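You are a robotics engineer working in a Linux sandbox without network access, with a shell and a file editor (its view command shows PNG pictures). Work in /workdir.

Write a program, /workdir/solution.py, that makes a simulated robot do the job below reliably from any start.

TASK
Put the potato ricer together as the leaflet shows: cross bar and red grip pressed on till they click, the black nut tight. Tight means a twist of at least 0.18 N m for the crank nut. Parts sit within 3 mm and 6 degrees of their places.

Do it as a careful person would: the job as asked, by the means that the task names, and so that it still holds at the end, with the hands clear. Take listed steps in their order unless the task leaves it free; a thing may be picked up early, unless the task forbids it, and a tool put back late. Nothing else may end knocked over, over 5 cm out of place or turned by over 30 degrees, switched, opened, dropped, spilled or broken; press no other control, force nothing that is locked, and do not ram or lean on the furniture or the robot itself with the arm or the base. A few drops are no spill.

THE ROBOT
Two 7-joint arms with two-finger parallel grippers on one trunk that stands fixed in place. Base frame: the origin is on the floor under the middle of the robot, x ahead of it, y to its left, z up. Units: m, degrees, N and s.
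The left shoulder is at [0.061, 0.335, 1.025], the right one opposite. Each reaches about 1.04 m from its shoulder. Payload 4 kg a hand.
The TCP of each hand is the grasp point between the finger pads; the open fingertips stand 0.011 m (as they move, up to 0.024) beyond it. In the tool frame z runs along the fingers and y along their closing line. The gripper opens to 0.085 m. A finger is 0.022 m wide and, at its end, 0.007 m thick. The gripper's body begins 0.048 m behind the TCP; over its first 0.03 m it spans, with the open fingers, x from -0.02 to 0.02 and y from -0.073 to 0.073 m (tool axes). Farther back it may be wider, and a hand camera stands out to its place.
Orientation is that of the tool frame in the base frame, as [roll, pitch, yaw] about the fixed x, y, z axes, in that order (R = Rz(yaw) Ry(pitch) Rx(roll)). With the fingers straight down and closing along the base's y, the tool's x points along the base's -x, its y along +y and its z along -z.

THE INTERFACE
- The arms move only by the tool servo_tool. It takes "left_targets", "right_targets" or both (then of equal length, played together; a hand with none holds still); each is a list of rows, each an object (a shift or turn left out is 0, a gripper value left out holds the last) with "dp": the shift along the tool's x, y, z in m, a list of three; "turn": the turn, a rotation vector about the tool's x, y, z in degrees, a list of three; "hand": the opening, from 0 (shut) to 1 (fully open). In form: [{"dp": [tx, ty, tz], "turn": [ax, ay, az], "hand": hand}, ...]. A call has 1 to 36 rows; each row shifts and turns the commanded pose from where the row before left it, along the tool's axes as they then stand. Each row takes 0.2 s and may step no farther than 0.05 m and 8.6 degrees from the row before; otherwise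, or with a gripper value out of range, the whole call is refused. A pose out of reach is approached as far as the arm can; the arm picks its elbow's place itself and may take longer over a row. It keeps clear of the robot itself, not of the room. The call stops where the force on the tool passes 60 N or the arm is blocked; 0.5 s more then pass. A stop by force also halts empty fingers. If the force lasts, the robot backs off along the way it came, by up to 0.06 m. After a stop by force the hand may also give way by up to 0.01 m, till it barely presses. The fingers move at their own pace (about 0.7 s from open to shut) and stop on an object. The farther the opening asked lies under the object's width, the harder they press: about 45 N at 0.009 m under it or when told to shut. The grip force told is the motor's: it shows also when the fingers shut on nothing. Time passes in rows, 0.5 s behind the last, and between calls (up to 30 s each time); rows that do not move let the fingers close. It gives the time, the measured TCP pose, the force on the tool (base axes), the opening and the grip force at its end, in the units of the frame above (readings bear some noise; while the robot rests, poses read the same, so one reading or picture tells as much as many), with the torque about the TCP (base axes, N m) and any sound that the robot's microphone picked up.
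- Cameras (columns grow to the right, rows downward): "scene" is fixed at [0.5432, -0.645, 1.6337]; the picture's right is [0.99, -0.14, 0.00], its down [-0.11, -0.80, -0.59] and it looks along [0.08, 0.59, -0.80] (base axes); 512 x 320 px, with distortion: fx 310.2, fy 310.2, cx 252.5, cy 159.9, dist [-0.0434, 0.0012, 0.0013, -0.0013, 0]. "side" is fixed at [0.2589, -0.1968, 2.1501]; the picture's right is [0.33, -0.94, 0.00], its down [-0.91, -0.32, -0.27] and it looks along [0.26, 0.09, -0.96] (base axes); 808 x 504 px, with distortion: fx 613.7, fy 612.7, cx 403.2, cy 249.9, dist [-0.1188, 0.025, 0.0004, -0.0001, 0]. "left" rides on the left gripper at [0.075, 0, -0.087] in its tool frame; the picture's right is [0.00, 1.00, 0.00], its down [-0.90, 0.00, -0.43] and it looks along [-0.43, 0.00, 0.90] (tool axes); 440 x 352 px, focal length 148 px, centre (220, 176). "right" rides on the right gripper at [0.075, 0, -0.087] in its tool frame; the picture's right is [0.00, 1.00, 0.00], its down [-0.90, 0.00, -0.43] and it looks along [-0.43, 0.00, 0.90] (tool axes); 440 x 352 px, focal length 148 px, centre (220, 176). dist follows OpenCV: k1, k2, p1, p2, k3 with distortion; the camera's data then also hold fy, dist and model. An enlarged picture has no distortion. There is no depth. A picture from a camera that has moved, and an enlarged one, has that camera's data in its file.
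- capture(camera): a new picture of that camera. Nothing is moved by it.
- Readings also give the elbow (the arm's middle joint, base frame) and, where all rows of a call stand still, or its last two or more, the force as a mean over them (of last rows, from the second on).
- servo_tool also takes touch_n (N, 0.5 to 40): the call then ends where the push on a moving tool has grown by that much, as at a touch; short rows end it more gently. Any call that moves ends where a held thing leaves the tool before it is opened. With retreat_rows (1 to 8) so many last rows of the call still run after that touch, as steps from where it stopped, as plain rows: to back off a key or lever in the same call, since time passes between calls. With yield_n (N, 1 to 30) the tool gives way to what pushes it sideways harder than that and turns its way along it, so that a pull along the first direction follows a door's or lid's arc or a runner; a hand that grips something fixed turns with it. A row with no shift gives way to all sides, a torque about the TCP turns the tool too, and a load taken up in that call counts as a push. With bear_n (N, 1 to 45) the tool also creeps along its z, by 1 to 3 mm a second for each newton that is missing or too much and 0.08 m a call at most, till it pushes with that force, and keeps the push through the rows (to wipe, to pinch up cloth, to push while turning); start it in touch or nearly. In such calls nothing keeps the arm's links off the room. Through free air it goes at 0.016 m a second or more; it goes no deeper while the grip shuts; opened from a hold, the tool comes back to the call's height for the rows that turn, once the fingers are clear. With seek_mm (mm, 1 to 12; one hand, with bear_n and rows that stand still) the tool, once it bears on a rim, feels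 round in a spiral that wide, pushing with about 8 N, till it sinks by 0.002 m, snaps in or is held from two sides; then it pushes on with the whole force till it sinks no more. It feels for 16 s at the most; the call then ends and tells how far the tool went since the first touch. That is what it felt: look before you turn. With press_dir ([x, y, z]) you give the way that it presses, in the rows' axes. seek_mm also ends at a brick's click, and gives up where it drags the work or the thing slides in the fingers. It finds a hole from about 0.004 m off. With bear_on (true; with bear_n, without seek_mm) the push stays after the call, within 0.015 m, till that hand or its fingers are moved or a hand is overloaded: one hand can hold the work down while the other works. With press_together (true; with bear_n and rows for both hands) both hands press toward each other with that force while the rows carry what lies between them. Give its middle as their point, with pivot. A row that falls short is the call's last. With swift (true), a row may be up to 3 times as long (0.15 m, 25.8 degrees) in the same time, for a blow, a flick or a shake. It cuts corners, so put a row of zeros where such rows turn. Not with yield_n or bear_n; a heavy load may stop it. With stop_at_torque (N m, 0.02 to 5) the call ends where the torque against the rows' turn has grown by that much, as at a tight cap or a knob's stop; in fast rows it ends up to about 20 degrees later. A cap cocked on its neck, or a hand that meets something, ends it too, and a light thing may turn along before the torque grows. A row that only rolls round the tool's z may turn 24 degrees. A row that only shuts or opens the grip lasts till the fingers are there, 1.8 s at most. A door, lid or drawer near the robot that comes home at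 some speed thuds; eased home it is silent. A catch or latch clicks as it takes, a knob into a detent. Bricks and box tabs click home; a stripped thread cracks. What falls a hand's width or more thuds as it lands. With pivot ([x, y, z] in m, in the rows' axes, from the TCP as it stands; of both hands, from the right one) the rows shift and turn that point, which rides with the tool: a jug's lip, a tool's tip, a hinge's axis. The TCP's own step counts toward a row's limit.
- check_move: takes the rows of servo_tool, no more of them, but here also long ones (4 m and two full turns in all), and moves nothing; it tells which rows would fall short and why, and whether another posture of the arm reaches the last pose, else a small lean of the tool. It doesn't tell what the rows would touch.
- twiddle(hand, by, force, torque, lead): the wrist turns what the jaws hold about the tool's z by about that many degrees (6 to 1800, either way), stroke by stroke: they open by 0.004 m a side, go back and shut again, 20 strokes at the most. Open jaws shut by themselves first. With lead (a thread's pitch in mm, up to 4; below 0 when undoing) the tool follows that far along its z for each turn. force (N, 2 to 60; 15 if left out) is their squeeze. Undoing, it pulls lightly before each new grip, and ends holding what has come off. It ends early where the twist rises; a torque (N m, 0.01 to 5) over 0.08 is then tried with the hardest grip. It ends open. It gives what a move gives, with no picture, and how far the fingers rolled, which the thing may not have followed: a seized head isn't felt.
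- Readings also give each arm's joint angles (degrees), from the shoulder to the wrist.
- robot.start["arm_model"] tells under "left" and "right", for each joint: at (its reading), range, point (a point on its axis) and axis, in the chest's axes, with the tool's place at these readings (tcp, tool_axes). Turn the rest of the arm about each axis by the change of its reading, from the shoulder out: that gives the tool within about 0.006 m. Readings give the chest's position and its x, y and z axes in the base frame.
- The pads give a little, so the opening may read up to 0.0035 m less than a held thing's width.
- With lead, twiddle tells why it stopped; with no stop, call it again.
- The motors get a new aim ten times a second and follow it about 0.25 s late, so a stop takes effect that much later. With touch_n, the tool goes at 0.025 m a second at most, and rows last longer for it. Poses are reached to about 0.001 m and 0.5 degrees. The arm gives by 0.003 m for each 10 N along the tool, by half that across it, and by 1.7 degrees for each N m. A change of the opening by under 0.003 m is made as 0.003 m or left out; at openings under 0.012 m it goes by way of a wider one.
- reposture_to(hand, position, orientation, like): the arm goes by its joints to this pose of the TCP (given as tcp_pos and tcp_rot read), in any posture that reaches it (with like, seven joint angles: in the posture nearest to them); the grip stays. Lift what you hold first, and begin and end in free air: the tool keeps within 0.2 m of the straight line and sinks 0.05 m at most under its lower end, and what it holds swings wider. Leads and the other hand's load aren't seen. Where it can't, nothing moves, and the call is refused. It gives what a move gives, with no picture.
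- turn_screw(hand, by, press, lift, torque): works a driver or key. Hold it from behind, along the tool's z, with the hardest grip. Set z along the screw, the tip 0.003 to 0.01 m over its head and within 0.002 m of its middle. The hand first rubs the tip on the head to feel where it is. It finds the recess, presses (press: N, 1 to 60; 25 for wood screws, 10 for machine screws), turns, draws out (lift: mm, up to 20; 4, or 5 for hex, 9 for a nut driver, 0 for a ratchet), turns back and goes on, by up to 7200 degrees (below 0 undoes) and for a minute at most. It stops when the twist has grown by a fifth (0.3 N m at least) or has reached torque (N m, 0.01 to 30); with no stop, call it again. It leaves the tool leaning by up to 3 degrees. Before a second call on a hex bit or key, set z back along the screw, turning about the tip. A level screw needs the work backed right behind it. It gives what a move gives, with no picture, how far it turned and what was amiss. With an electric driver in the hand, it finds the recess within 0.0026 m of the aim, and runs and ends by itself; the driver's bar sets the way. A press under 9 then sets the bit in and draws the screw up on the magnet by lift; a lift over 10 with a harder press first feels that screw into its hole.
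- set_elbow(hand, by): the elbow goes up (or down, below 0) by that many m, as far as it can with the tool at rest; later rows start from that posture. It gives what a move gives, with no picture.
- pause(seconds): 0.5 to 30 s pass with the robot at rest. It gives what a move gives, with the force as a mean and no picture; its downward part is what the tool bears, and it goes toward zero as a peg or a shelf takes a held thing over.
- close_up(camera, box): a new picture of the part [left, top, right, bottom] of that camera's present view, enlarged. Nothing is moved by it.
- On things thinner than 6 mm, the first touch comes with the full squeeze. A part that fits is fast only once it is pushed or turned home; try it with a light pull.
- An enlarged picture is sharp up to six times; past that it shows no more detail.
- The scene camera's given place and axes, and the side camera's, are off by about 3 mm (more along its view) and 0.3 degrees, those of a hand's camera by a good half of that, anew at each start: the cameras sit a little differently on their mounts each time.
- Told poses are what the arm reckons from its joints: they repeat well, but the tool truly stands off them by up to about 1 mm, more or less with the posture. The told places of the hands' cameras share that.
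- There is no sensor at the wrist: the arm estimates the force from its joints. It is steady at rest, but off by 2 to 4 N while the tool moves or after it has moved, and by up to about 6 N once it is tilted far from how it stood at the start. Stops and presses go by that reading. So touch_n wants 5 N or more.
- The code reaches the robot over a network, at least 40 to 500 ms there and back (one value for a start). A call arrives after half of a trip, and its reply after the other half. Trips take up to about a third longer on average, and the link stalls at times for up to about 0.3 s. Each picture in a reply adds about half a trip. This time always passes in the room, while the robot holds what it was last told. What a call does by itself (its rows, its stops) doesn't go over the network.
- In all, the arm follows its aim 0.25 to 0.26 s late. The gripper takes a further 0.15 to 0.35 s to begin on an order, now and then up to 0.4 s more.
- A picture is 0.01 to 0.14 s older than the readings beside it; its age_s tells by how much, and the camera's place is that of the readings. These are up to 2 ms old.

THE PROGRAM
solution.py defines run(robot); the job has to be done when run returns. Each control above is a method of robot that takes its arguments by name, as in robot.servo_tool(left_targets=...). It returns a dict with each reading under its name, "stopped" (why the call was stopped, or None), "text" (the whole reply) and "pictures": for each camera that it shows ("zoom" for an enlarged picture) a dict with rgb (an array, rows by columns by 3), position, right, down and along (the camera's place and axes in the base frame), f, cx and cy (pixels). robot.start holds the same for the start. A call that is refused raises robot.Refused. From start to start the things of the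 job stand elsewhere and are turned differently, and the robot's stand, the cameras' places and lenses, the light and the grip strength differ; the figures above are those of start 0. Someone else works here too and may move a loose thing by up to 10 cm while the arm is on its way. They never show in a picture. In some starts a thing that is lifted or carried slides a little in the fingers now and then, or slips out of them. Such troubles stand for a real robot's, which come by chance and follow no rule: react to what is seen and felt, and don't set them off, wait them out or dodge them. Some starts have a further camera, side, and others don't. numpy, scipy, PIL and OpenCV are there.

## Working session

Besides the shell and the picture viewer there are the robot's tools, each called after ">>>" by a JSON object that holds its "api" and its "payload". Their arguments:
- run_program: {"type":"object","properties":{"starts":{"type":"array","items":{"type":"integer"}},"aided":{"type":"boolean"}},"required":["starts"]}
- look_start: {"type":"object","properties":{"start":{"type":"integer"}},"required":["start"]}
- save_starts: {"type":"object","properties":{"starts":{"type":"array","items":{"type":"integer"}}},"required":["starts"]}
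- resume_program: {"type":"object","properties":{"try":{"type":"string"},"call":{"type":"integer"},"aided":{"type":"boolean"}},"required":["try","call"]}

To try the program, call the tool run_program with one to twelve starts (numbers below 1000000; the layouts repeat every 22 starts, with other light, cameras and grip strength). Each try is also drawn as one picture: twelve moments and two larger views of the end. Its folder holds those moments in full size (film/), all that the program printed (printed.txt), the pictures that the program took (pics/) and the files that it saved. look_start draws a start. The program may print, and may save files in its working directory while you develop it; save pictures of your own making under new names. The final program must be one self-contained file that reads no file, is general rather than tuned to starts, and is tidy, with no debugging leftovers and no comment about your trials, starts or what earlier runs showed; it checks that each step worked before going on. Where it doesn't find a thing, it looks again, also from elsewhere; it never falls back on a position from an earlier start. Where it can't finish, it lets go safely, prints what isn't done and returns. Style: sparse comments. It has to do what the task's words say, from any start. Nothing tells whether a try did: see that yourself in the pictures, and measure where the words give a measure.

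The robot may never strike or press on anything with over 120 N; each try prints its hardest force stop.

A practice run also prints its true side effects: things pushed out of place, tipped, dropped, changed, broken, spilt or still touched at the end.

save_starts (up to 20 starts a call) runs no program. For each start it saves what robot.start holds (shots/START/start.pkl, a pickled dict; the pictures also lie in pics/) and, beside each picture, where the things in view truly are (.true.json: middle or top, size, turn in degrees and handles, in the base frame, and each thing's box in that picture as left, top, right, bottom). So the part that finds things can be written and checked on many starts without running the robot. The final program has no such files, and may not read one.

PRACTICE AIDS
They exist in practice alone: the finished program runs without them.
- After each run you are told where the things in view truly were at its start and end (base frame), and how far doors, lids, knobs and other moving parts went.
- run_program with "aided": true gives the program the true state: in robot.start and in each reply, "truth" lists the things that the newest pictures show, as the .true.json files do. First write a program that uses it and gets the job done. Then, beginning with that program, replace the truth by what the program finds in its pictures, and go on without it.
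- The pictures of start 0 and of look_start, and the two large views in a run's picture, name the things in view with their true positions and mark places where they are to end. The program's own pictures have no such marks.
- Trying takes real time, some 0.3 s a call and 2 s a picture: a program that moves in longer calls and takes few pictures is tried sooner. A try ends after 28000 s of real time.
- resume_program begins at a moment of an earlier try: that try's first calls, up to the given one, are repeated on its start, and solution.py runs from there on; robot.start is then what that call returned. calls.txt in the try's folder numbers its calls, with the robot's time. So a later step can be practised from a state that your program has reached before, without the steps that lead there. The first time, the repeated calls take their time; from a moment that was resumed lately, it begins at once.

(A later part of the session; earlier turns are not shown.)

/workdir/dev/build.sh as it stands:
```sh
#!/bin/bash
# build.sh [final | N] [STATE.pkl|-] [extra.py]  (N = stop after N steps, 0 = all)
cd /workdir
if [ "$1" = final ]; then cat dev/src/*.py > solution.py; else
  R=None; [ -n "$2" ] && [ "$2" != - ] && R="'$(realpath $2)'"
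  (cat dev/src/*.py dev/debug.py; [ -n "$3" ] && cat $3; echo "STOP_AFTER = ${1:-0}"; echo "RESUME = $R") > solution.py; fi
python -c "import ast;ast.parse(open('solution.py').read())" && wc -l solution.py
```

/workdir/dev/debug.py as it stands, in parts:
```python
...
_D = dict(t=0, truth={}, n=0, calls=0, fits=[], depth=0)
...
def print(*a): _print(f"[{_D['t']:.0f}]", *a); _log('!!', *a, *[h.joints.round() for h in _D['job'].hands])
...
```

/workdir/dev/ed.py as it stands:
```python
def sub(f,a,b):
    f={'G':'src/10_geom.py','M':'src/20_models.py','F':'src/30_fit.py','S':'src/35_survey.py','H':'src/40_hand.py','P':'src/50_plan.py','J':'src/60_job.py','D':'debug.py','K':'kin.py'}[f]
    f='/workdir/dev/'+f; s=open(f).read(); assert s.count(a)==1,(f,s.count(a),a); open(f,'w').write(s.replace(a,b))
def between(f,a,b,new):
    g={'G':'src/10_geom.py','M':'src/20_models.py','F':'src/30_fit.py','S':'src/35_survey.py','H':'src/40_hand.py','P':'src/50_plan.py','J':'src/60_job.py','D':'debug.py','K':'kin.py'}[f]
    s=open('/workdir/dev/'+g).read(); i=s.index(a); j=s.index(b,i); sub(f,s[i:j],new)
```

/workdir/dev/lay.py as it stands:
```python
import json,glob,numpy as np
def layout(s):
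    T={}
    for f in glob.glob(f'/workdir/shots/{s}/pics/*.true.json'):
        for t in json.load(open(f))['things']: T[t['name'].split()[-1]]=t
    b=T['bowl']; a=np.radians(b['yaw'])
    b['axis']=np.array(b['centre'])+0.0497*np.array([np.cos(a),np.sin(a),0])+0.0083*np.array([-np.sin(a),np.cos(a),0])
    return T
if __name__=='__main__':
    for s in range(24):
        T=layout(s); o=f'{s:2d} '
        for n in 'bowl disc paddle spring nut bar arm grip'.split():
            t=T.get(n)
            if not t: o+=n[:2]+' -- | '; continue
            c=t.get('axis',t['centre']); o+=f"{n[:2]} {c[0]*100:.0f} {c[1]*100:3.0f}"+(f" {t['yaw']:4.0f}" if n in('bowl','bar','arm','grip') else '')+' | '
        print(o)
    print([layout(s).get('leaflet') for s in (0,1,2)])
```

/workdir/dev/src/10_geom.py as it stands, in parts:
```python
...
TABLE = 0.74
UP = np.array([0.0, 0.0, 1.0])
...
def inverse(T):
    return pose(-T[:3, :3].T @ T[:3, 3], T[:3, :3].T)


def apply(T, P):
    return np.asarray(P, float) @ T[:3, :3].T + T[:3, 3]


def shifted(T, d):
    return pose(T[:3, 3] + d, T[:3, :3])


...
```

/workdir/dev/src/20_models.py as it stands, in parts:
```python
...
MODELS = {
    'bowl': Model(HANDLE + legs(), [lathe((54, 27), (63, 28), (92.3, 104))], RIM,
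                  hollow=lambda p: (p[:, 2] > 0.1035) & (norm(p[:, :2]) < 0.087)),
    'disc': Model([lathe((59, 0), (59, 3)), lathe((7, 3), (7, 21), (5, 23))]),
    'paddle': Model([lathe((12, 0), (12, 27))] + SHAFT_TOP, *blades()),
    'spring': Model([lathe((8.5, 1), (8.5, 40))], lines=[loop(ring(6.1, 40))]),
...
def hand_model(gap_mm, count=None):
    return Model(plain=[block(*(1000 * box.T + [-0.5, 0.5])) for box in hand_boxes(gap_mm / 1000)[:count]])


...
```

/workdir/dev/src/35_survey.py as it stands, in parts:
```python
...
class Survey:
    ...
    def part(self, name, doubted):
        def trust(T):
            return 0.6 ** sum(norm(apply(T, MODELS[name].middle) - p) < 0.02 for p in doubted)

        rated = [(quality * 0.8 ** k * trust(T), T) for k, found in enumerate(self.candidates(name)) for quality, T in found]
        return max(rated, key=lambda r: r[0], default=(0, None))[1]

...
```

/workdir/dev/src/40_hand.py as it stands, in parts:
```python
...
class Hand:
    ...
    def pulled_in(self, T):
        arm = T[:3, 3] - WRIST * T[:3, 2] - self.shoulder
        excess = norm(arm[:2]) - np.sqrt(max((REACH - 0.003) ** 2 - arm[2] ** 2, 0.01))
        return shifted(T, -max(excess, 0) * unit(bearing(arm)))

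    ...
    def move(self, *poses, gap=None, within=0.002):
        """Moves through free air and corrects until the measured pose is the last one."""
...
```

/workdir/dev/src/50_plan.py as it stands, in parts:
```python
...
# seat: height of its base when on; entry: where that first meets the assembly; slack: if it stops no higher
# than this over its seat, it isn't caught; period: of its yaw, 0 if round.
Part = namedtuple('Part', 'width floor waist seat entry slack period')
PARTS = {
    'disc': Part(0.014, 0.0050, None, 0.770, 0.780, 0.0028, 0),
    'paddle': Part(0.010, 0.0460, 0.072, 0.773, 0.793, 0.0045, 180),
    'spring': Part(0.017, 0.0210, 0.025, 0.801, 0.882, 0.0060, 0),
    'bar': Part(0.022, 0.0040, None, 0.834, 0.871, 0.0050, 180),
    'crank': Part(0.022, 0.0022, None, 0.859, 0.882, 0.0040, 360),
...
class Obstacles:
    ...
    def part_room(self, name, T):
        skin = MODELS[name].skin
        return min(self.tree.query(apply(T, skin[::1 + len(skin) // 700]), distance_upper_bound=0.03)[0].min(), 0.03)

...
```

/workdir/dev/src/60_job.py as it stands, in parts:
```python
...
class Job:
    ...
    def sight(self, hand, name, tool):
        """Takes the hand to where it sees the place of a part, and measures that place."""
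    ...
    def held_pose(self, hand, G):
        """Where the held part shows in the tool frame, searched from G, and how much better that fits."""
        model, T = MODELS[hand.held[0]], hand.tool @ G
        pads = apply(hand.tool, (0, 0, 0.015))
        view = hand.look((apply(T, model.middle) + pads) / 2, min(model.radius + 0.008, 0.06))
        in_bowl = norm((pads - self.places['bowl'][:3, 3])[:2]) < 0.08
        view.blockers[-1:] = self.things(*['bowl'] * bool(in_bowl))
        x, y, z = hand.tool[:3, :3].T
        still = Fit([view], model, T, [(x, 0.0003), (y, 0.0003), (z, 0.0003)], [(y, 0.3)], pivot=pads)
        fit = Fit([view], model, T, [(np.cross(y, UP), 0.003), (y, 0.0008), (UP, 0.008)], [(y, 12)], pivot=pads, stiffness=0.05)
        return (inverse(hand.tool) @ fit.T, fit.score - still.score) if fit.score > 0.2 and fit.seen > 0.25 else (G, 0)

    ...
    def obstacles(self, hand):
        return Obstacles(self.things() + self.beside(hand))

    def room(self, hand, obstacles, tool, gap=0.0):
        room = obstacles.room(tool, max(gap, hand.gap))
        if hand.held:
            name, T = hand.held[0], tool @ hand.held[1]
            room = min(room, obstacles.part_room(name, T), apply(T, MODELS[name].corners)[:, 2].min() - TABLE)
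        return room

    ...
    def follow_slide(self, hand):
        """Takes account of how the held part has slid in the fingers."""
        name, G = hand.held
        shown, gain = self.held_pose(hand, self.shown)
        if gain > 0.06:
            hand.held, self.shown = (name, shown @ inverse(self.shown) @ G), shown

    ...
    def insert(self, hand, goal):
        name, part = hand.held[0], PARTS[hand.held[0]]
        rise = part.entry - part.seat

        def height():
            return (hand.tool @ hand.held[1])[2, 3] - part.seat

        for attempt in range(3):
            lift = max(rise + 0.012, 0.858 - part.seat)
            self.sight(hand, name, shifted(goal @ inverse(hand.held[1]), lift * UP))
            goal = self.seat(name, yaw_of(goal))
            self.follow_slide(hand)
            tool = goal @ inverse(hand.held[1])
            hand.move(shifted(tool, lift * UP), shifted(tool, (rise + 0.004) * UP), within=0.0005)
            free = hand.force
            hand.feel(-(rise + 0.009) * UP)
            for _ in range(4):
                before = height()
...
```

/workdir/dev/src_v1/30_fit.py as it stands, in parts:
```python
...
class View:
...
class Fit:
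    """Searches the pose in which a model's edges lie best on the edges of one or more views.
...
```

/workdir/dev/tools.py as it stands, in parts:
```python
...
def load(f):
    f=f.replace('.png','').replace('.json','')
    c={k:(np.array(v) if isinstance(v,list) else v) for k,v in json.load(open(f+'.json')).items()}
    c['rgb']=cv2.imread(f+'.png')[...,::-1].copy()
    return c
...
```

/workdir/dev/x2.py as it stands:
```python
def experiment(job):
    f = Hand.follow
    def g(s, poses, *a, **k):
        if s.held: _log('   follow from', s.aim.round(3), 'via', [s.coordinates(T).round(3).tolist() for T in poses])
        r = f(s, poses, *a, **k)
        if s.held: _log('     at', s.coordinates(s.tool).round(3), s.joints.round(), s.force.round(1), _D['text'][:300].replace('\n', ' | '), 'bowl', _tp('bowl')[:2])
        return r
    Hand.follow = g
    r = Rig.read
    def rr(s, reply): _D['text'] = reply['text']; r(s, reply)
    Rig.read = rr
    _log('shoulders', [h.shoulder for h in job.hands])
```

View /workdir/dev/m.png

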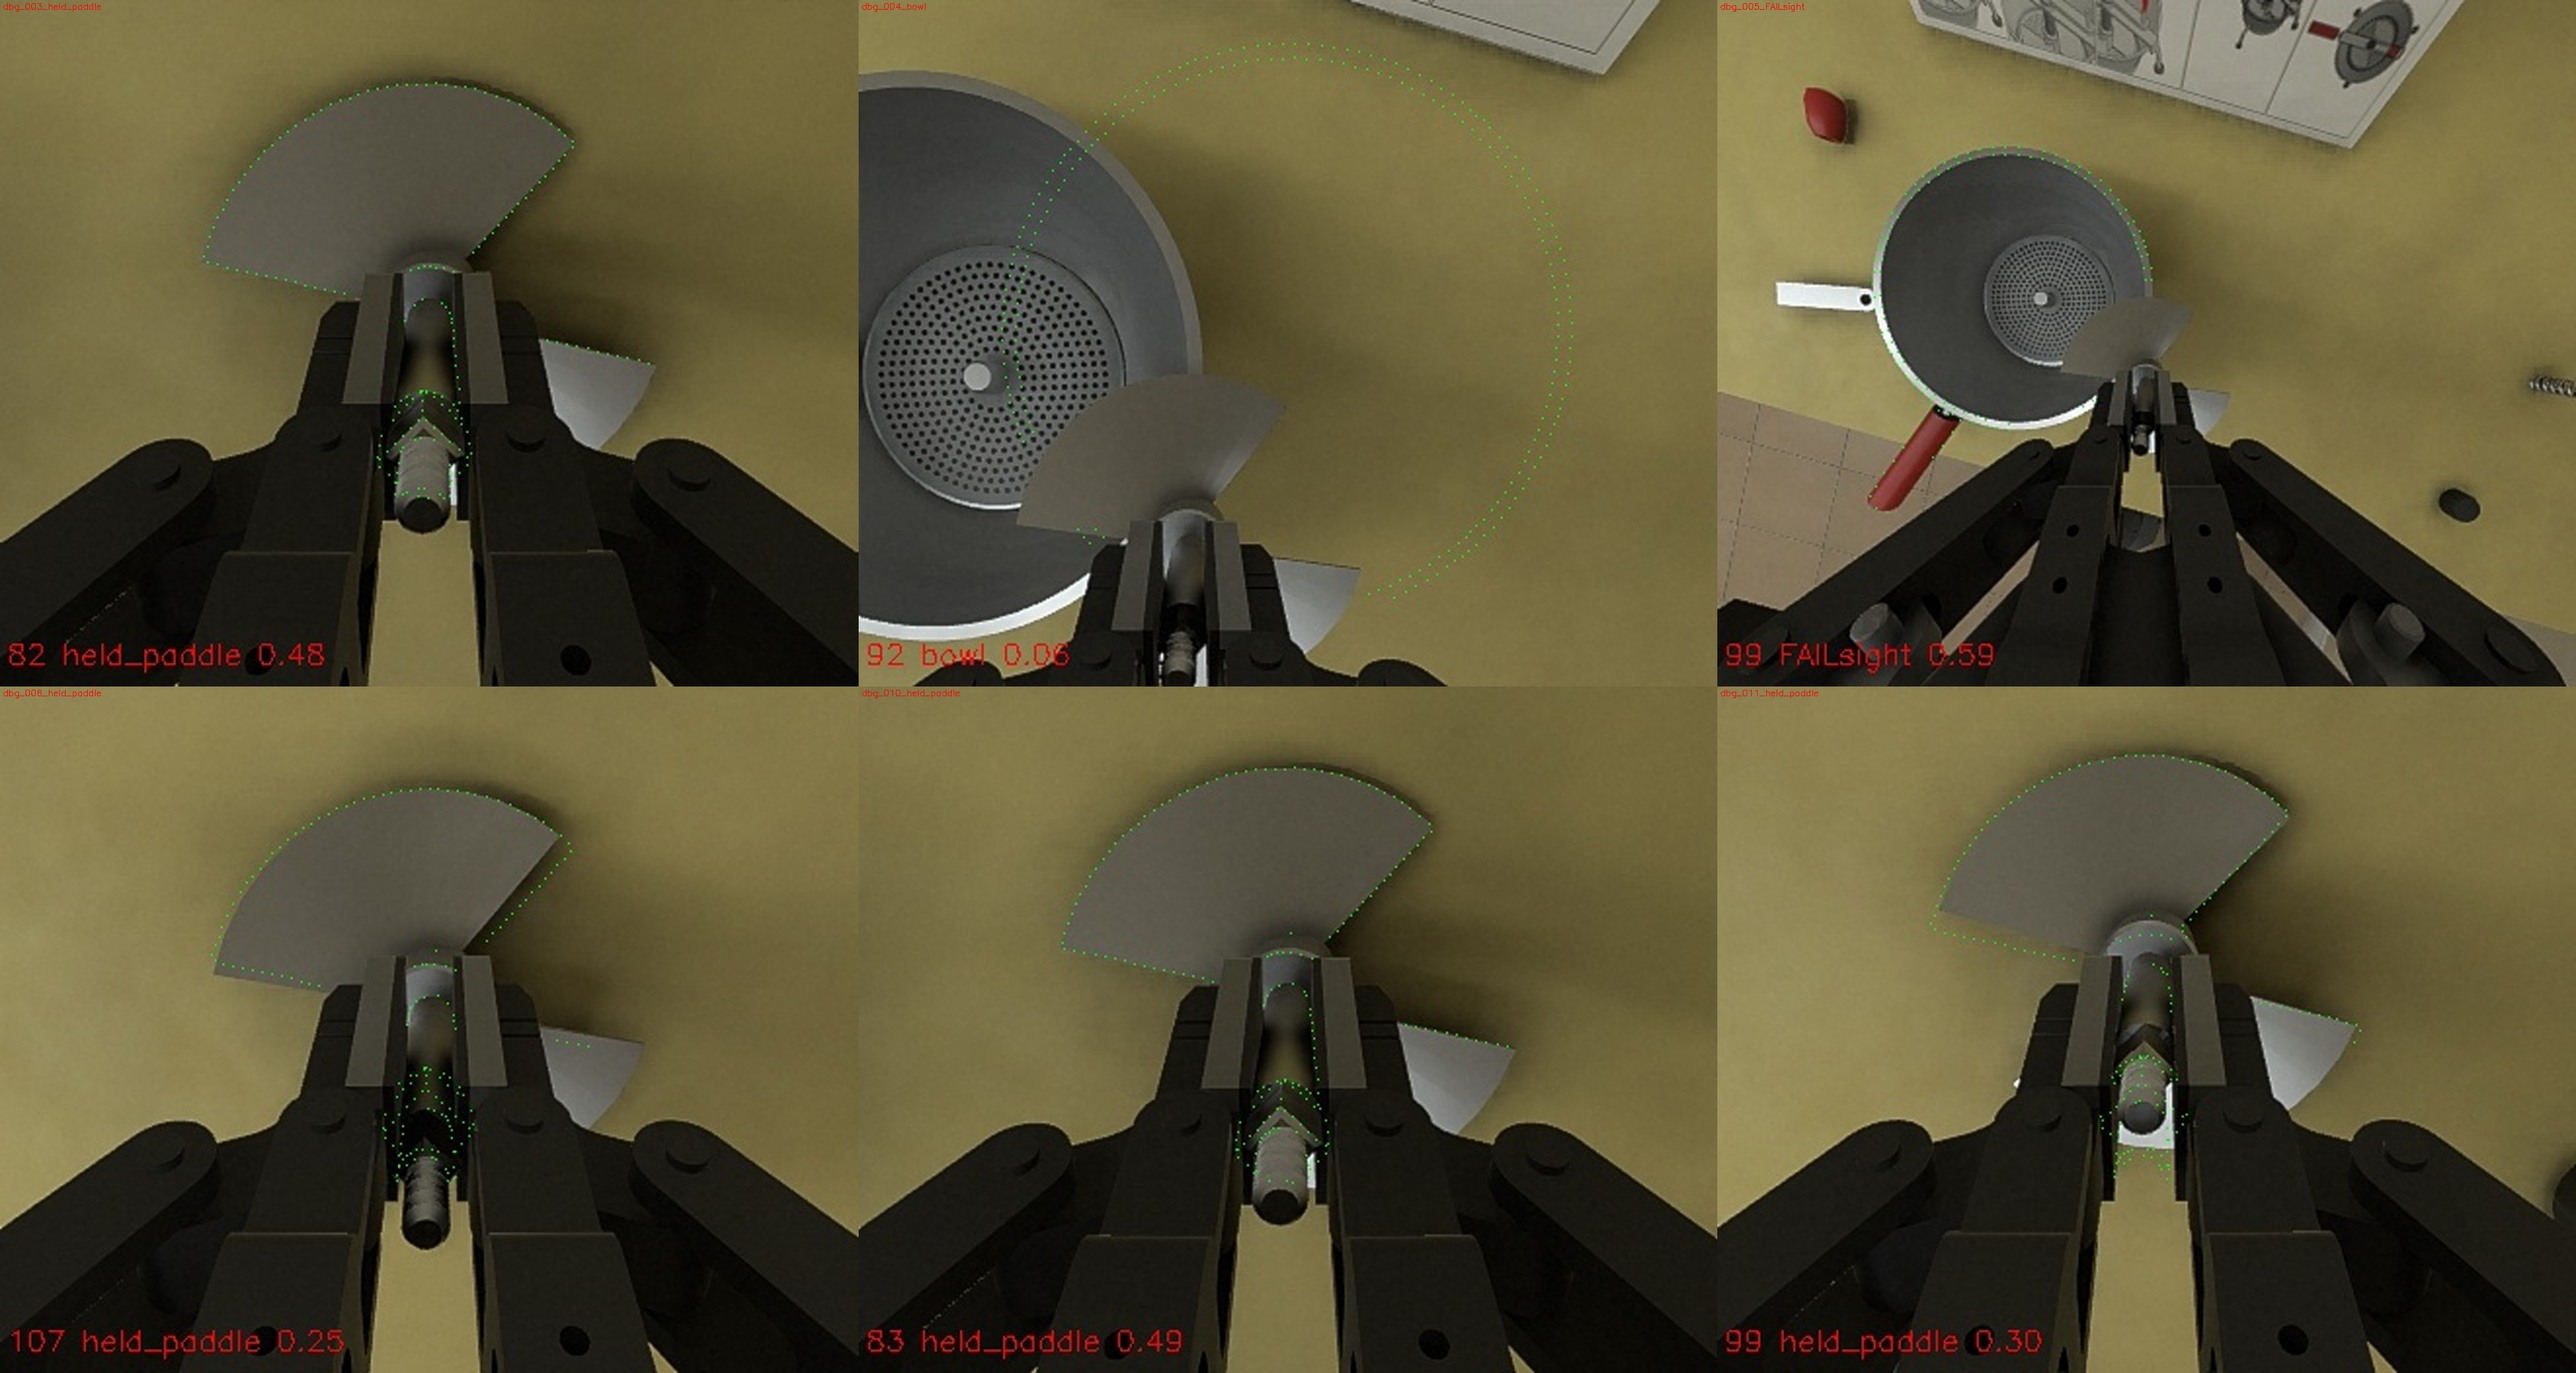

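```bash
cd /workdir/dev; cat > e_tmp.py <<'E'
import lib; from lib import *
import glob
def view_of(d,k=0):
    v=View(d['views'][k]); tool,gap,held=[h for h in d['hands'] if h[2]][0]
    v.blockers=[(hand_model(round(gap*1000),11),tool)]
    return v,tool,gap,held
files=['../runs/037_start55/dbg_011_held_paddle.pkl','../runs/038_start55/dbg_006_held_paddle.pkl','../runs/038_start55/dbg_004_bowl.pkl']+sorted(glob.glob('../runs/02[6-9]_*/dbg*held_paddle.pkl'))
ims=[]
for f in files:
    d=pickle.load(open(f,'rb')); v,tool,gap,held=view_of(d); model=MODELS['paddle']
    T=tool@held[1]; pads=apply(tool,(0,0,.015)); x,y,z=tool[:3,:3].T
    t0=time.time()
    still=Fit([v],model,T,[(x,.0003),(y,.0003),(z,.0003)],[(y,.3)],pivot=pads)
    old=Fit([v],model,T,[(np.cross(y,UP),.003),(y,.0008),(UP,.008)],[(y,12)],pivot=pads,stiffness=.05)
    t1=time.time()
    c=Fit([v],model,shifted(T,-.02*UP),[(UP,.028),(np.cross(y,UP),.002)],[(UP,8)],pivot=pads,stiffness=0)
    new=Fit([v],model,c.T,[(np.cross(y,UP),.003),(y,.0008),(UP,.008)],[(y,12)],pivot=pads,stiffness=.05)
    tr=np.array(d['truth']['paddle']['centre'])
    e=lambda F:((apply(F,model.middle)-tr)*1000).round(1)
    print(f[8:28],'nom',e(T),f'{still.score:.2f} old',e(old.T),f'{old.score:.2f} coarse',e(c.T),f'{c.score:.2f} new',e(new.T),f'{new.score:.2f} t{time.time()-t1:.1f}')
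E
python e_tmp.py
```

```text
037_start55/dbg_011_ nom [-4.4  0.1 11.4] 0.11 old [-3.   0.5  6.1] 0.31 coarse [-2.2  1.  -4.3] 0.32 new [-1.1  1.4 -0.5] 0.44 t0.2
038_start55/dbg_006_ nom [ 7.2  3.3 10. ] 0.17 old [7.5 3.2 4.2] 0.28 coarse [ 5.   2.3 17.9] 0.28 new [ 3.8  1.9 16. ] 0.31 t0.3
038_start55/dbg_004_ nom [ 2.9  2.  20.1] 0.11 old [ 2.5  2.1 19.5] 0.19 coarse [0.7 1.1 5.6] 0.32 new [0.3 0.7 5. ] 0.33 t0.1
026_start19/dbg_009_ nom [ 0.2 -0.4  0.5] 0.44 old [0.4 0.  2. ] 0.48 coarse [ 0.4 -0.3  1.1] 0.42 new [0.4 0.  2.2] 0.48 t0.2
026_start19/dbg_011_ nom [-0.1 -0.3 -0.2] 0.41 old [0.1 0.1 1.3] 0.44 coarse [-0.1 -0.2  0.7] 0.37 new [0.1 0.1 1.5] 0.44 t0.2
026_start19/dbg_012_ nom [-0.5  0.3  0.5] 0.42 old [-0.4  0.6  2.1] 0.45 coarse [-0.7  0.3  1. ] 0.39 new [-0.4  0.6  2.4] 0.46 t0.2
026_start22/dbg_009_ nom [-0.1  0.2  0.5] 0.42 old [-0.2  0.3 -0.6] 0.46 coarse [-0.3  0.2 -0.7] 0.47 new [-0.2  0.2 -0.6] 0.47 t0.2
026_start22/dbg_011_ nom [-0.  -0.1 -0. ] 0.37 old [-1.7 -1.1  0.1] 0.48 coarse [-0.2 -0.2 -1.4] 0.43 new [-0.2 -0.2 -1.4] 0.43 t0.3
026_start22/dbg_012_ nom [0.2 0.4 0.5] 0.39 old [-1.2 -0.1  0.6] 0.47 coarse [ 0.1  0.3 -0.9] 0.42 new [-1.2 -0.   0.7] 0.47 t0.2
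026_start30/dbg_009_ nom [-0.6 -0.1  0.5] 0.42 old [-0.   0.3  2.3] 0.46 coarse [-0.5 -0.   2.5] 0.48 new [-0.5 -0.1  2.4] 0.47 t0.3
026_start30/dbg_011_ nom [-0.6  0.2  1. ] 0.38 old [ 0.2 -0.1  1.4] 0.41 coarse [-0.4  0.3  1.5] 0.46 new [ 0.2 -0.   1.7] 0.47 t0.2
026_start30/dbg_012_ nom [-0.9 -0.2  1.7] 0.36 old [-0.5 -0.5  2.4] 0.38 coarse [-0.7 -0.1  2.5] 0.48 new [-0.6 -0.1  2.7] 0.49 t0.3
026_start33/dbg_009_ nom [ 1.  -0.3  0.5] 0.28 old [ 0.1 -0.2  1.7] 0.42 coarse [-0.3 -0.7  1.7] 0.39 new [ 0.1 -0.2  2. ] 0.43 t0.3
026_start33/dbg_011_ nom [0.7 0.6 0.6] 0.20 old [-0.3  0.7  2.1] 0.37 coarse [-0.6  0.1  1.9] 0.33 new [-0.4  0.6  1.6] 0.38 t0.2
026_start33/dbg_012_ nom [ 1.2 -0.2  0.6] 0.25 old [-0.1 -0.2  1.1] 0.40 coarse [-0.3 -0.6  1.4] 0.38 new [ 0.  -0.2  1.7] 0.41 t0.3
027_start12/dbg_009_ nom [-0.1 -0.   0.5] 0.41 old [-0.2 -0.2 -0. ] 0.43 coarse [-0.5  0.  -0.3] 0.42 new [-0.3 -0.2 -0.1] 0.43 t0.3
027_start12/dbg_011_ nom [0.  0.3 0.2] 0.37 old [-0.6 -0.1 -0.5] 0.41 coarse [-0.6 -0.5 -1.1] 0.39 new [-0.6 -0.2 -0.5] 0.40 t0.2
027_start12/dbg_012_ nom [ 0.5 -0.4  0.5] 0.37 old [ 0.2 -0.6  0. ] 0.40 coarse [-0.  -1.  -0.8] 0.37 new [ 0.1 -0.6 -0.1] 0.40 t0.3
027_start14/dbg_009_ nom [-0.7 -1.5  0.5] 0.42 old [-0.3 -1.4 -1.2] 0.47 coarse [-0.5 -1.6 -1.9] 0.45 new [-0.4 -1.4 -1.4] 0.47 t0.2
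027_start14/dbg_011_ nom [-0.2 -1.8 -0.5] 0.27 old [-0.4 -1.3 -3.2] 0.36 coarse [-0.2 -1.7 -3.7] 0.32 new [-0.5 -1.3 -3.2] 0.37 t0.2
027_start14/dbg_012_ nom [-0.2 -2.4  0.7] 0.39 old [-0.3 -2.  -1.3] 0.46 coarse [-0.2 -2.4 -1.9] 0.41 new [-0.3 -2.  -1.5] 0.45 t0.2
027_start15/dbg_009_ nom [-0.3 -0.8  0.5] 0.40 old [-0.5 -0.5  2.1] 0.46 coarse [-0.1 -0.7  2.6] 0.46 new [-0.2 -0.5  2.6] 0.48 t0.3
027_start15/dbg_011_ nom [-1.2  0.4  0.4] 0.41 old [-0.6  0.6  2. ] 0.46 coarse [-1.   0.4  2.6] 0.46 new [-1.2  0.7  2.3] 0.50 t0.3
027_start15/dbg_012_ nom [-0.3 -0.4  0.6] 0.35 old [-0.1 -0.1  2.9] 0.44 coarse [-0.1 -0.4  2.7] 0.40 new [ 0.5 -0.2  2.8] 0.45 t0.3
027_start17/dbg_012_ nom [-0.6  0.2  0.5] 0.47 old [-0.4  0.5  0.2] 0.48 coarse [-0.6  0.2 -0.5] 0.42 new [-0.4  0.5  0.4] 0.49 t0.3
027_start17/dbg_014_ nom [-0.1 -0.1 -0.1] 0.28 old [-0.6 -0.1 -3.7] 0.32 coarse [ 0.  -0.1 -2.4] 0.32 new [-0.4  0.2 -1.1] 0.38 t0.3
027_start17/dbg_015_ nom [-0.4 -1.3  2.5] 0.30 old [-0.4 -0.9  1. ] 0.35 coarse [ 0.1 -1.3 -0.2] 0.36 new [-0.3 -0.9  0.8] 0.45 t0.3
028_start21/dbg_009_ nom [-0.5 -0.8  0.5] 0.42 old [-0.6 -0.9  1.1] 0.45 coarse [-1.3 -1.3  1.5] 0.50 new [-0.9 -1.1  1.5] 0.50 t0.3
028_start21/dbg_011_ nom [-0.7 -0.9 -0.2] 0.27 old [-1.  -0.8 -1.7] 0.36 coarse [-1.9 -0.5  0.4] 0.50 new [-2.3 -0.3  0.1] 0.51 t0.3
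028_start21/dbg_013_ nom [-1.  -0.7  4.9] 0.21 old [-1.3 -0.7 -0.5] 0.34 coarse [-1.6 -0.7  0.8] 0.47 new [-1.6 -0.8  0.8] 0.47 t0.2
028_start21/dbg_014_ nom [-0.5 -0.6 -1. ] 0.31 old [-1.  -0.6 -0.8] 0.34 coarse [-1.6 -0.3  1.2] 0.46 new [-2.2 -0.2  0.9] 0.48 t0.3
028_start23/dbg_009_ nom [0.4 0.3 0.5] 0.36 old [0.2 0.3 2.5] 0.45 coarse [ 0.  -0.4  2.7] 0.47 new [ 0.  -0.2  2.6] 0.48 t0.2
028_start23/dbg_011_ nom [-0.1  0.6 -0.5] 0.38 old [-0.7  0.3  0.8] 0.43 coarse [-0.6  0.3  1.1] 0.45 new [-0.7  0.3  0.9] 0.45 t0.3
028_start23/dbg_012_ nom [0.3 0.4 0.6] 0.36 old [0.5 0.7 2.6] 0.42 coarse [-0.2  0.1  2.4] 0.41 new [0.6 0.7 2.7] 0.43 t0.2
028_start25/dbg_009_ nom [0.4 0.5 0.5] 0.36 old [-0.4  0.2  2.2] 0.44 coarse [-0.3  0.   2.3] 0.46 new [-0.3  0.1  2.4] 0.46 t0.3
028_start25/dbg_011_ nom [-0.2  0.3  3.4] 0.29 old [-0.3  0.4  1. ] 0.33 coarse [-0.8  0.2  2.2] 0.44 new [-1.   0.3  1.9] 0.45 t0.3
028_start25/dbg_012_ nom [-0.1  0.1 -0.3] 0.33 old [-0.4  0.1  0.6] 0.35 coarse [-1.1 -0.1  2.1] 0.43 new [-1.  -0.   2.3] 0.43 t0.3
028_start27/dbg_009_ nom [-0.6 -1.2  0.5] 0.43 old [-0.8 -1.  -0.9] 0.47 coarse [-1.1 -1.1 -1.3] 0.46 new [-0.8 -1.  -1.1] 0.47 t0.2
028_start27/dbg_011_ nom [-0.3 -0.6 -0.1] 0.36 old [-0.9 -0.7 -1.7] 0.44 coarse [-0.8 -1.2 -2.3] 0.41 new [-1.  -0.8 -1.8] 0.45 t0.2
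028_start27/dbg_012_ nom [-0.9 -0.9  0.4] 0.32 old [-1.5 -0.7 -1. ] 0.39 coarse [-1.6 -1.6 -2.6] 0.35 new [-1.7 -0.7 -1.3] 0.44 t0.2
029_start26/dbg_009_ nom [-0.5 -0.   0.5] 0.41 old [-0.6  0.4 -0.6] 0.46 coarse [-0.7 -0.  -1. ] 0.43 new [-0.6  0.4 -0.6] 0.46 t0.2
029_start26/dbg_011_ nom [-0.5  0.4  0.6] 0.41 old [-1.   0.5 -0.6] 0.44 coarse [-0.8  0.1 -0.7] 0.41 new [-1.9 -0.4  0.5] 0.47 t0.2
029_start26/dbg_012_ nom [-0.1 -0.5  0.2] 0.40 old [-0.1 -0.5 -0.9] 0.42 coarse [-0.2 -0.6 -1.2] 0.42 new [-0.5 -0.5 -0.7] 0.43 t0.2
029_start38/dbg_012_ nom [-0.5 -1.   0.5] 0.43 old [-0.1 -0.6  1.8] 0.45 coarse [-0.5 -1.   3. ] 0.47 new [ 0.2 -0.6  3. ] 0.49 t0.3
029_start38/dbg_014_ nom [ 0.1 -0.4  0.3] 0.30 old [ 0.2 -0.5  4. ] 0.34 coarse [-0.2 -0.4  2.4] 0.42 new [-0.5 -0.5  2.2] 0.43 t0.3
029_start38/dbg_015_ nom [-0.3 -1.4  3.5] 0.30 old [-0.3 -1.3 -0.5] 0.33 coarse [-0.2 -1.3  2.8] 0.43 new [ 0.3 -1.   2.7] 0.42 t0.2
029_start42/dbg_009_ nom [1.1 1.6 0.5] 0.34 old [0.7 1.9 2.1] 0.43 coarse [0.2 1.1 0. ] 0.39 new [0.4 1.6 0.8] 0.42 t0.3
029_start42/dbg_011_ nom [ 0.   0.9 -1. ] 0.33 old [-0.6  1.3 -0.4] 0.42 coarse [-1.3  0.9  0.4] 0.40 new [-2.5  1.2 -0.1] 0.46 t0.3
029_start42/dbg_012_ nom [0.4 0.4 0.4] 0.23 old [-0.   0.7  1.9] 0.40 coarse [-1.3  0.5  2.1] 0.42 new [-2.1  0.6  1.9] 0.45 t0.2
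029_start43/dbg_009_ nom [-0.6 -0.1  0.5] 0.44 old [-0.6 -0.2  1.8] 0.47 coarse [-0.9 -0.2  1.7] 0.47 new [-0.4 -0.2  2.1] 0.48 t0.3
029_start43/dbg_011_ nom [-1.4  0.4 -0.4] 0.41 old [-2.4  0.3  0.8] 0.49 coarse [-1.6  0.5  1.1] 0.43 new [-2.4  0.3  1.1] 0.50 t0.3
029_start43/dbg_012_ nom [-1.2  1.1  0.5] 0.41 old [-2.1  1.   1.8] 0.47 coarse [-1.3  1.1  2.7] 0.45 new [-2.1  1.   2.1] 0.49 t0.3
```

```bash
cd /workdir/dev; cat > e_tmp.py <<'E'
from ed import *
sub('P',"""# than this over its seat, it isn't caught; period: of its yaw, 0 if round.
Part = namedtuple('Part', 'width floor waist seat entry slack period')""",
"""# than this over its seat, it isn't caught; period: of its yaw, 0 if round; sag: how far a long part
# may slide down without leaving the fingers.
Part = namedtuple('Part', 'width floor waist seat entry slack period sag', defaults=[0.0])""")
sub('P',"0.0045, 180),","0.0045, 180, 0.04),")
sub('J',"""        fit = Fit([view], model, T, [(np.cross(y, UP), 0.003), (y, 0.0008), (UP, 0.008)], [(y, 12)], pivot=pads, stiffness=0.05)
        return""","""        ahead, starts = np.cross(y, UP), [T]
        if sag:
            starts.append(Fit([view], model, shifted(T, -sag / 2 * UP), [(UP, 0.7 * sag), (ahead, 0.003)], [(UP, 8)], pivot=pads, stiffness=0).T)
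        fits = [Fit([view], model, S, [(ahead, 0.003), (y, 0.0008), (UP, 0.008)], [(y, 12)], pivot=pads, stiffness=0.05) for S in starts]
        fit = max(fits, key=lambda f: f.score + 0.06 * (f is fits[0]))
        return""")
sub('J',"model, T = MODELS[hand.held[0]], hand.tool @ G","model, sag, T = MODELS[hand.held[0]], PARTS[hand.held[0]].sag, hand.tool @ G")
sub('J',"""            room = min(room, obstacles.part_room(name, T), apply(T, MODELS[name].corners)[:, 2].min() - TABLE)
""","""            slid = (obstacles.part_room(name, shifted(T, -sag * UP)) for sag in np.arange(0, PARTS[name].sag + 0.001, 0.02))
            room = min(room, *slid, apply(T, MODELS[name].corners)[:, 2].min() - TABLE)
""")
sub('J',"self.sight(hand, name, shifted(goal @ inverse(hand.held[1]), lift * UP))","self.sight(hand, name, shifted(goal @ inverse(hand.held[1]), (lift + part.sag) * UP))")
sub('J',"""            if hand.held:
                name, T = hand.held[0], hand.tool @ hand.held[1]
                R =""","""            if hand.held:
                self.follow_slide(hand)
                name, T = hand.held[0], hand.tool @ hand.held[1]
                R =""")
E
python e_tmp.py; (python kin.py 0 1 2 3 4 5 6 7 8 9 10 > /tmp/k1.txt 2>&1 & python kin.py 11 12 13 14 15 16 17 18 19 20 21 > /tmp/k2.txt 2>&1; wait); cat /tmp/k1.txt /tmp/k2.txt | cut -c1-200
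```

```text
 0 |di r10:1 |pa r10:0 |sp r10:0 |ba l10:8s r10:1 |cr l20:2 |nu r10:0 [r0 200] |gr l40:17 l-20:7 l10:0 |bo || room 11 press L0.730 t357 cpu7
 1 |di l10:0 |pa r10:1 |sp r20:0 |ba l-0:1 |cr l10:0 |nu r20:0 [l0 210] |gr l40:8 l20:0 |bo || room 11 press L0.710 t310 cpu3
 2 |di r-0:0 |pa r10:0 |sp r10:0 |ba l40:6 |cr l20:3 |nu r-0:0 [r7 260] |gr l-0:14 l-20:7 l10:0 |bo || room 11 press L0.723 t329 cpu5
 3 |di r10:1 |pa r10:0 |sp r10:0 |ba l20:2 |cr l10:1 |nu r10:0 [l0 200] |gr l20:14 l40:7 l10:0 |bo || room 11 press L0.732 t320 cpu5
 4 |di r10:1 |pa r10:0 |sp r10:0 |ba r20:1 |cr l10:0 |nu r10:0 [l0 200] |gr r65:26 r-20:7 r-0:0 |bo || room 3 grip L0.731 t341 cpu9
 5 |di r-0:0 |pa r10:0 |sp r10:0 |ba l20:1 |cr l20:1 |nu r40:4 [r7 240] |gr l-30:8 l20:0 |bo || room 11 press L0.722 t312 cpu3
 6 |di r10:0 |pa r10:0 |sp r20:0 |ba l-0:8s l10:1 |cr l10:0 |nu l10:0 [l0 210] |gr l30:16 r-20:7 l-0:0 |bo || room 6 grip L0.725 t365 cpu7
 7 |di r-0:0 |pa r10:0 |sp r10:0 |ba l-0:1 |cr l10:1 |nu r30:1 [l0 210] |gr l-0:12 l-20:7 l-0:0 |bo || room 11 press L0.692 t330 cpu5
 8 |di r10:0 |pa r10:0 |sp r20:0 |ba l30:1 |cr l30:2 |nu r20:0 [r7 140] |gr l30:14 l-20:7 r10:0 |bo || room 11 press L0.736 t343 cpu4
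 9 |di l10:1 |pa r20:0 |sp l10:0 |ba l10:1 |cr l10:0 |nu r20:0 [l0 210] |gr l40:7 l-0:0 |bo || room 11 press L0.699 t311 cpu3
10 |di l10:1 |pa r20:1 |sp r20:0 |ba l10:1 |cr l10:0 |nu r20:0 [l0 210] |gr l30:16 r-20:7 l-0:0 |bo || room 11 press L0.714 t344 cpu5
11 |di r20:1 |pa r20:1 |sp r20:0 |ba l20:1 |cr l20:1 |nu r20:0 [l21 140] |gr l10:13 l-20:8 r20:0 |bo || room 11 press L0.726 t313 cpu5
12 |di r10:1 |pa r10:0 |sp r20:1 |ba l10:2 |cr l10:1 |nu r10:0 [l0 210] |gr l10:12 l-20:7 l-0:0 |bo || room 11 press L0.724 t327 cpu5
13 |di l20:1 |pa r20:1 |sp l10:0 |ba l10:2 |cr l10:1 |nu l10:0 [l0 200] |gr l20:13 l-20:7 l-0:0 |bo || room 11 press L0.722 t335 cpu5
14 |di l10:1 |pa r20:1 |sp r20:0 |ba l10:2 |cr l20:0 |nu r20:0 [l0 200] |gr l40:8 l20:0 |bo || room 11 press L0.713 t313 cpu4
15 |di r10:0 |pa r10:0 |sp r10:0 |ba l40:2 |cr l10:0 |nu r10:0 [r0 210] |gr l-20:8 l10:0 |bo || room 11 press L0.716 t304 cpu3
16 |di r-0:0 |pa r10:0 |sp r-0:0 |ba l10:9s l20:1 |cr l10:1 |nu l45:9 l10:0 [r0 210] |gr l-20:9 l10:0 |bo || room 11 press L0.709 t360 cpu7
17 |di r20:1 |pa r20:1 |sp r20:0 |ba l20:3s |cr l10:1 |nu l10:0 [l0 200] |gr l-20:7 l20:0 |bo || room 11 press L0.711 t308 cpu3
18 |di l10:1 |pa r20:1 |sp r20:0 |ba l10:7 |cr l10:1 |nu r20:0 [l7 160] |gr l-20:8 l20:0 |bo || room 11 press L0.729 t313 cpu3
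19 |di l10:1 |pa r20:1 |sp r20:0 |ba l30:3 |cr l10:0 |nu r20:0 [l14 160] |gr l40:8 r20:0 |bo || room 11 press L0.729 t315 cpu3
20 |di r10:0 |pa r10:0 |sp r10:0 |ba l20:8 l20:1 |cr l10:0 |nu r10:0 [l0 200] |gr l10:12 l-20:7 l-0:0 |bo || room 11 press L0.730 t343 cpu5
21 |di r-0:0 |pa r10:0 |sp r-0:0 |ba l30:4 |cr r10:1 |nu r10:0 [r0 210] |gr l40:8 r-0:0 |bo || room 11 press L0.698 t319 cpu4
```

```bash
cd /workdir/dev; cat > e_tmp.py <<'E'
from ed import *
sub('J',"self.sight(hand, name, shifted(goal @ inverse(hand.held[1]), (lift + part.sag) * UP))","self.sight(hand, name, hand.pulled_in(shifted(goal @ inverse(hand.held[1]), (lift + part.sag) * UP)))")
E
python e_tmp.py; cd ..; dev/build.sh 2 runs/037_start55/state_1_37.pkl dev/x2.py
```

```text
1958 solution.py
```

>>> {"api": "resume_program", "payload": {"try": "037_start55", "call": 37, "aided": true}}

```text
start 55: the program ran to its end; ended at 111 s after 35 calls; force stops 0; side effects: none; picture: runs/039_start55/film.png
truly, at the start (base frame, m): ricer bowl middle [0.665, 0.005, 0.792], turned 0.0 degrees; sieve disc middle [0.669, -0.185, 0.751], turned -7.0 degrees; pressing paddle middle [0.828, -0.224, 0.794], turned -28.0 degrees; coil spring middle [0.735, -0.367, 0.76], turned -121.0 degrees; crank arm middle [0.759, 0.195, 0.754], turned 137.0 degrees; cross bar middle [0.624, 0.294, 0.752], turned -77.0 degrees; crank nut middle [0.59, -0.33, 0.749], turned -12.0 degrees; crank grip middle [0.777, 0.373, 0.753], turned -172.0 degrees
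truly, at the end (base frame, m): ricer bowl middle [0.665, 0.005, 0.792], turned 0.0 degrees; sieve disc middle [0.714, 0.014, 0.781], turned 9.0 degrees; pressing paddle middle [0.715, 0.015, 0.827], turned -26.0 degrees; coil spring middle [0.735, -0.367, 0.76], turned -121.0 degrees; crank arm middle [0.759, 0.195, 0.754], turned 137.0 degrees; cross bar middle [0.624, 0.294, 0.752], turned -77.0 degrees; crank nut middle [0.59, -0.33, 0.749], turned -12.0 degrees; crank grip middle [0.777, 0.373, 0.753], turned -172.0 degrees
[107] The potato ricer is put together.
[111] c-p -17 n-p 14 c-b 137 n [ 0.59 -0.33] 0.74 tilt 0 clicks 0 twist 0 cpu 7
```

```bash
cd /workdir; sed -E 's/time_s:.*bowl/bowl/' runs/039_start55/log.txt | cut -c1-260 | tail -n +6; cd dev; python an.py 037 | cut -c1-200
```

```text
[58|44] plan paddle right cost 0.7 FINAL [ 0.826 -0.223  0.812] [15. 20.  0.] -> [0.714 0.014 0.773] [16. 20.  0.] slide [0. 0.]
[68|47]   ident right paddle [(0.51), (0.51), (0.13), (0.13)] 0.51 seen 1.00 err [0.1 1.1 0.5] yaw -179.7 tilt 0.0/0 z [0.74, 0.849]
[68|48]   inspect paddle 0.43 seen 0.90 err [0.3 0.9 0.5] yaw -179.6 tilt 0.0/0 z [0.74, 0.849]
[83|55]   held paddle 0.48 gain 0.06 gap 0.0099 d [ 0.2 -0.3 -1.5] rot -0.3 | nominal err [0.2 1.1 0.5] yaw -179.6 tilt 0.0/0 z [0.74, 0.849]
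[83|55]    follow from [ 0.826 -0.224  0.812 14.914 20.     0.   ] via [[0.826, -0.224, 0.837, 14.914, 20.0, 0.0]]
[85|56]      at [ 0.826 -0.223  0.836 14.9   19.7    0.2  ] [ -0.  63. -21.  46.  19.  54.  -0.] [-0.2 -1.  -1.8] bowl (array([0.7147, 0.014 , 0.792 ]), 0.0)
[85|56]    follow from [ 0.826 -0.224  0.837 14.914 20.     0.   ] via [[0.826, -0.224, 0.989, 14.914, 20.0, 0.0], [0.734, -0.096, 0.989, 15.649, 20.05, 0.05], [0.642, 0.031, 0.989, 16.383, 20.1, 0.1], [0.642, 0.031, 0.971, 16.383, 20.1, 0.1]]
[90|57]      at [ 0.643  0.031  0.972 16.6   19.9    0.1  ] [ 26.  43. -18.  62.  22.  59. -29.] [ 0.7  0.3 -1.2] bowl (array([0.7147, 0.014 , 0.792 ]), 0.0)
[90|57]    follow from [ 0.643  0.031  0.972 16.6   19.9    0.1  ] via [[0.642, 0.031, 0.971, 16.383, 20.1, 0.1]]
[91|58]      at [ 0.642  0.031  0.97  16.1   19.9    0.1  ] [ 26.  43. -18.  62.  22.  59. -30.] [ 0.1  0.6 -0.6] bowl (array([0.7147, 0.014 , 0.792 ]), 0.0)
[91|59]   bowl moved 0.7 score 0.55 err [-1.4  0.4] yaw -0.3 tilt 0.0/0 z [0.74, 0.844]
[91|60]   sight disc 0.34 seen 0.74 d [0.5 1.3] err [-1.2  1.8  0.5] yaw 6.1 tilt 0.0/0 z [0.77, 0.793]
[91|61]   held paddle 0.41 gain 0.01 gap 0.0099 d [ 0.4 -0.3 -2.3] rot -0.7 | nominal err [-0.5  0.8 -0. ] yaw 179.6 tilt 0.2/0 z [0.897, 1.007]
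[91|61]    follow from [ 0.642  0.031  0.971 16.383 20.1    0.1  ] via [[0.712, 0.015, 0.931, 16.383, 20.1, 0.1], [0.712, 0.015, 0.87, 16.383, 20.1, 0.1]]
[95|62]      at [ 0.712  0.015  0.87  16.2   20.1    0.2  ] [ 22.  55. -18.  56.  25.  52. -26.] [ 0.9 -1.8 -1.6] bowl (array([0.7147, 0.014 , 0.792 ]), 0.0)
[95|62]    aligned [ 0.33  0.14 -0.1 ] 0.18deg
[95|62]    follow from [ 0.712  0.015  0.87  16.383 20.1    0.1  ] via [[0.712, 0.015, 0.841, 16.383, 20.1, 0.1]]
[98|63]      at [ 0.713  0.015  0.846 16.2   20.     0.2  ] [ 23.  57. -17.  58.  25.  49. -27.] [-0.5  1.1  0.8] bowl (array([0.7147, 0.014 , 0.792 ]), 0.0)
[98|63]    feel True f [-0.5  1.1  0.8] h -0.1
[98|64]   held paddle 0.45 gain 0.00 gap 0.0099 d [ 0.  -0.3 -1.4] rot -0.3 | nominal err [-0.6  0.7  0.4] yaw 179.7 tilt 0.1/0 z [0.773, 0.882]
[101|65]    bear 8 {} f [-2.3 -0.8  6.8] h -0.1
[101|65]    follow from [ 0.713  0.015  0.846 16.2   20.1    0.1  ] via [[0.713, 0.015, 0.847, 16.2, 20.1, 0.1]]
[102|66]      at [ 0.712  0.015  0.846 16.2   20.1    0.1  ] [ 23.  57. -17.  58.  25.  49. -27.] [-0.1 -0.2  4.2] bowl (array([0.7147, 0.014 , 0.792 ]), 0.0)
[102|66]    follow from [ 0.713  0.015  0.847 16.2   20.1    0.1  ] via [[0.713, 0.015, 0.849, 16.2, 20.1, 0.1]]
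[103|67]      at [ 0.712  0.015  0.846 16.2   20.1    0.1  ] [ 23.  57. -17.  58.  25.  49. -27.] [0.4 0.1 3.4] bowl (array([0.7147, 0.014 , 0.792 ]), 0.0)
[103|67]    follow from [ 0.713  0.015  0.849 16.2   20.1    0.1  ] via [[0.713, 0.015, 0.85, 16.2, 20.1, 0.1]]
[104|68]      at [ 0.713  0.015  0.846 16.2   20.1    0.1  ] [ 23.  57. -17.  58.  25.  49. -27.] [-0.3  0.4  3.2] bowl (array([0.7147, 0.014 , 0.792 ]), 0.0)
[107|70] !! The potato ricer is put together. [ -4.   4.  -1. 100.  -2.  54.   4.] [ 23.  53. -18.  52.  23.  58. -24.]
[111|72] !! c-p -17 n-p 14 c-b 137 n [ 0.59 -0.33] 0.74 tilt 0 clicks 0 twist 0 cpu 7 [ -4.   4.  -1. 100.  -2.  54.   4.] [-19.   5. -16. 100.   0.  53.   3.]
== 037_start24
[0|2] cannot right [ 0.51 -0.35  1.08] [ 0. 22.  0.]
[538|327] crank 0.28 0.39 ends [0.28, 0.22, 0.2, 0.12] err [-1.1 -0.7  0. ] yaw -1.2 tilt 0.0/0 z [0.859, 0.887]
   nut:  2320 [0.51]   2360 [0.33 0.37] 
== 037_start28
[67|30] seek h-2.7
[262|149] sight paddle 0.19 seen 1.00 d [ 0.3 -0.7] err [1.3 0.7 0.5] yaw 178.9 tilt 0.0/0 z [0.773, 0.882]
[362|201] seek h-0.8
   nut:  2320 [0.23 0.29 0.24 0.44]   2340 [0.48] 
== 037_start40
[57|33] seek h-0.5
[289|182] seek h-0.2
[352|216] seek h-0.5
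   nut:  2374 [0.38]   2394 [0.34] 
== 037_start55
[92|61] !! Trying again: the right hand fell short of its pose. 
[365|249] * stopped in row 6 right hand: the held thing left the tool; the commanded pose is now the measured one
[367|250] !! Trying again: the nut slipped out of the right hand. 
[807|510] nut left 0.27 err [-0.3  1.5  0. ] yaw 73.4 tilt 0.0/1 z [0.87, 0.889] crank -99.8 err [-0.5  0.1  1. ] yaw 0.2 tilt 0.0/1 z [0.857, 0.887]
   nut:  2416 [0.25 0.49]   2436 [0.59] 
```

```bash
cd /workdir; cat > dev/x3.py <<'E'
def experiment(job):
    f = Job.take
    def g(s, name, move):
        if name != 'paddle' or _D.get('did'): return f(s, name, move)
        _D['did'] = 1
        d = 0.024 * UP; T = s.places[name]
        s.places[name] = shifted(T, d)
        hp = Job.held_pose; Job.held_pose = lambda s, h, G: (G, 0)
        f(s, name, move._replace(grasp=move.grasp._replace(tool=shifted(move.grasp.tool, d))))
        Job.held_pose = hp
    Job.take = g
E
dev/build.sh 2 runs/037_start55/state_1_37.pkl dev/x3.py
```

```text
1957 solution.py
```

>>> {"api": "resume_program", "payload": {"try": "037_start55", "call": 37, "aided": true}}

```text
start 55: the program ran to its end; ended at 111 s after 36 calls; force stops 0; side effects: none; picture: runs/040_start55/film.png
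truly, at the start (base frame, m): ricer bowl middle [0.665, 0.005, 0.792], turned 0.0 degrees; sieve disc middle [0.669, -0.185, 0.751], turned -7.0 degrees; pressing paddle middle [0.828, -0.224, 0.794], turned -28.0 degrees; coil spring middle [0.735, -0.367, 0.76], turned -121.0 degrees; crank arm middle [0.759, 0.195, 0.754], turned 137.0 degrees; cross bar middle [0.624, 0.294, 0.752], turned -77.0 degrees; crank nut middle [0.59, -0.33, 0.749], turned -12.0 degrees; crank grip middle [0.777, 0.373, 0.753], turned -172.0 degrees
truly, at the end (base frame, m): ricer bowl middle [0.665, 0.005, 0.792], turned 0.0 degrees; sieve disc middle [0.715, 0.014, 0.781], turned 9.0 degrees; pressing paddle middle [0.714, 0.015, 0.827], turned -27.0 degrees; coil spring middle [0.735, -0.367, 0.76], turned -121.0 degrees; crank arm middle [0.759, 0.195, 0.754], turned 137.0 degrees; cross bar middle [0.624, 0.294, 0.752], turned -77.0 degrees; crank nut middle [0.59, -0.33, 0.749], turned -12.0 degrees; crank grip middle [0.777, 0.373, 0.753], turned -172.0 degrees
[106] The potato ricer is put together.
[111] c-p -16 n-p 15 c-b 137 n [ 0.59 -0.33] 0.74 tilt 0 clicks 0 twist 0 cpu 6
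```

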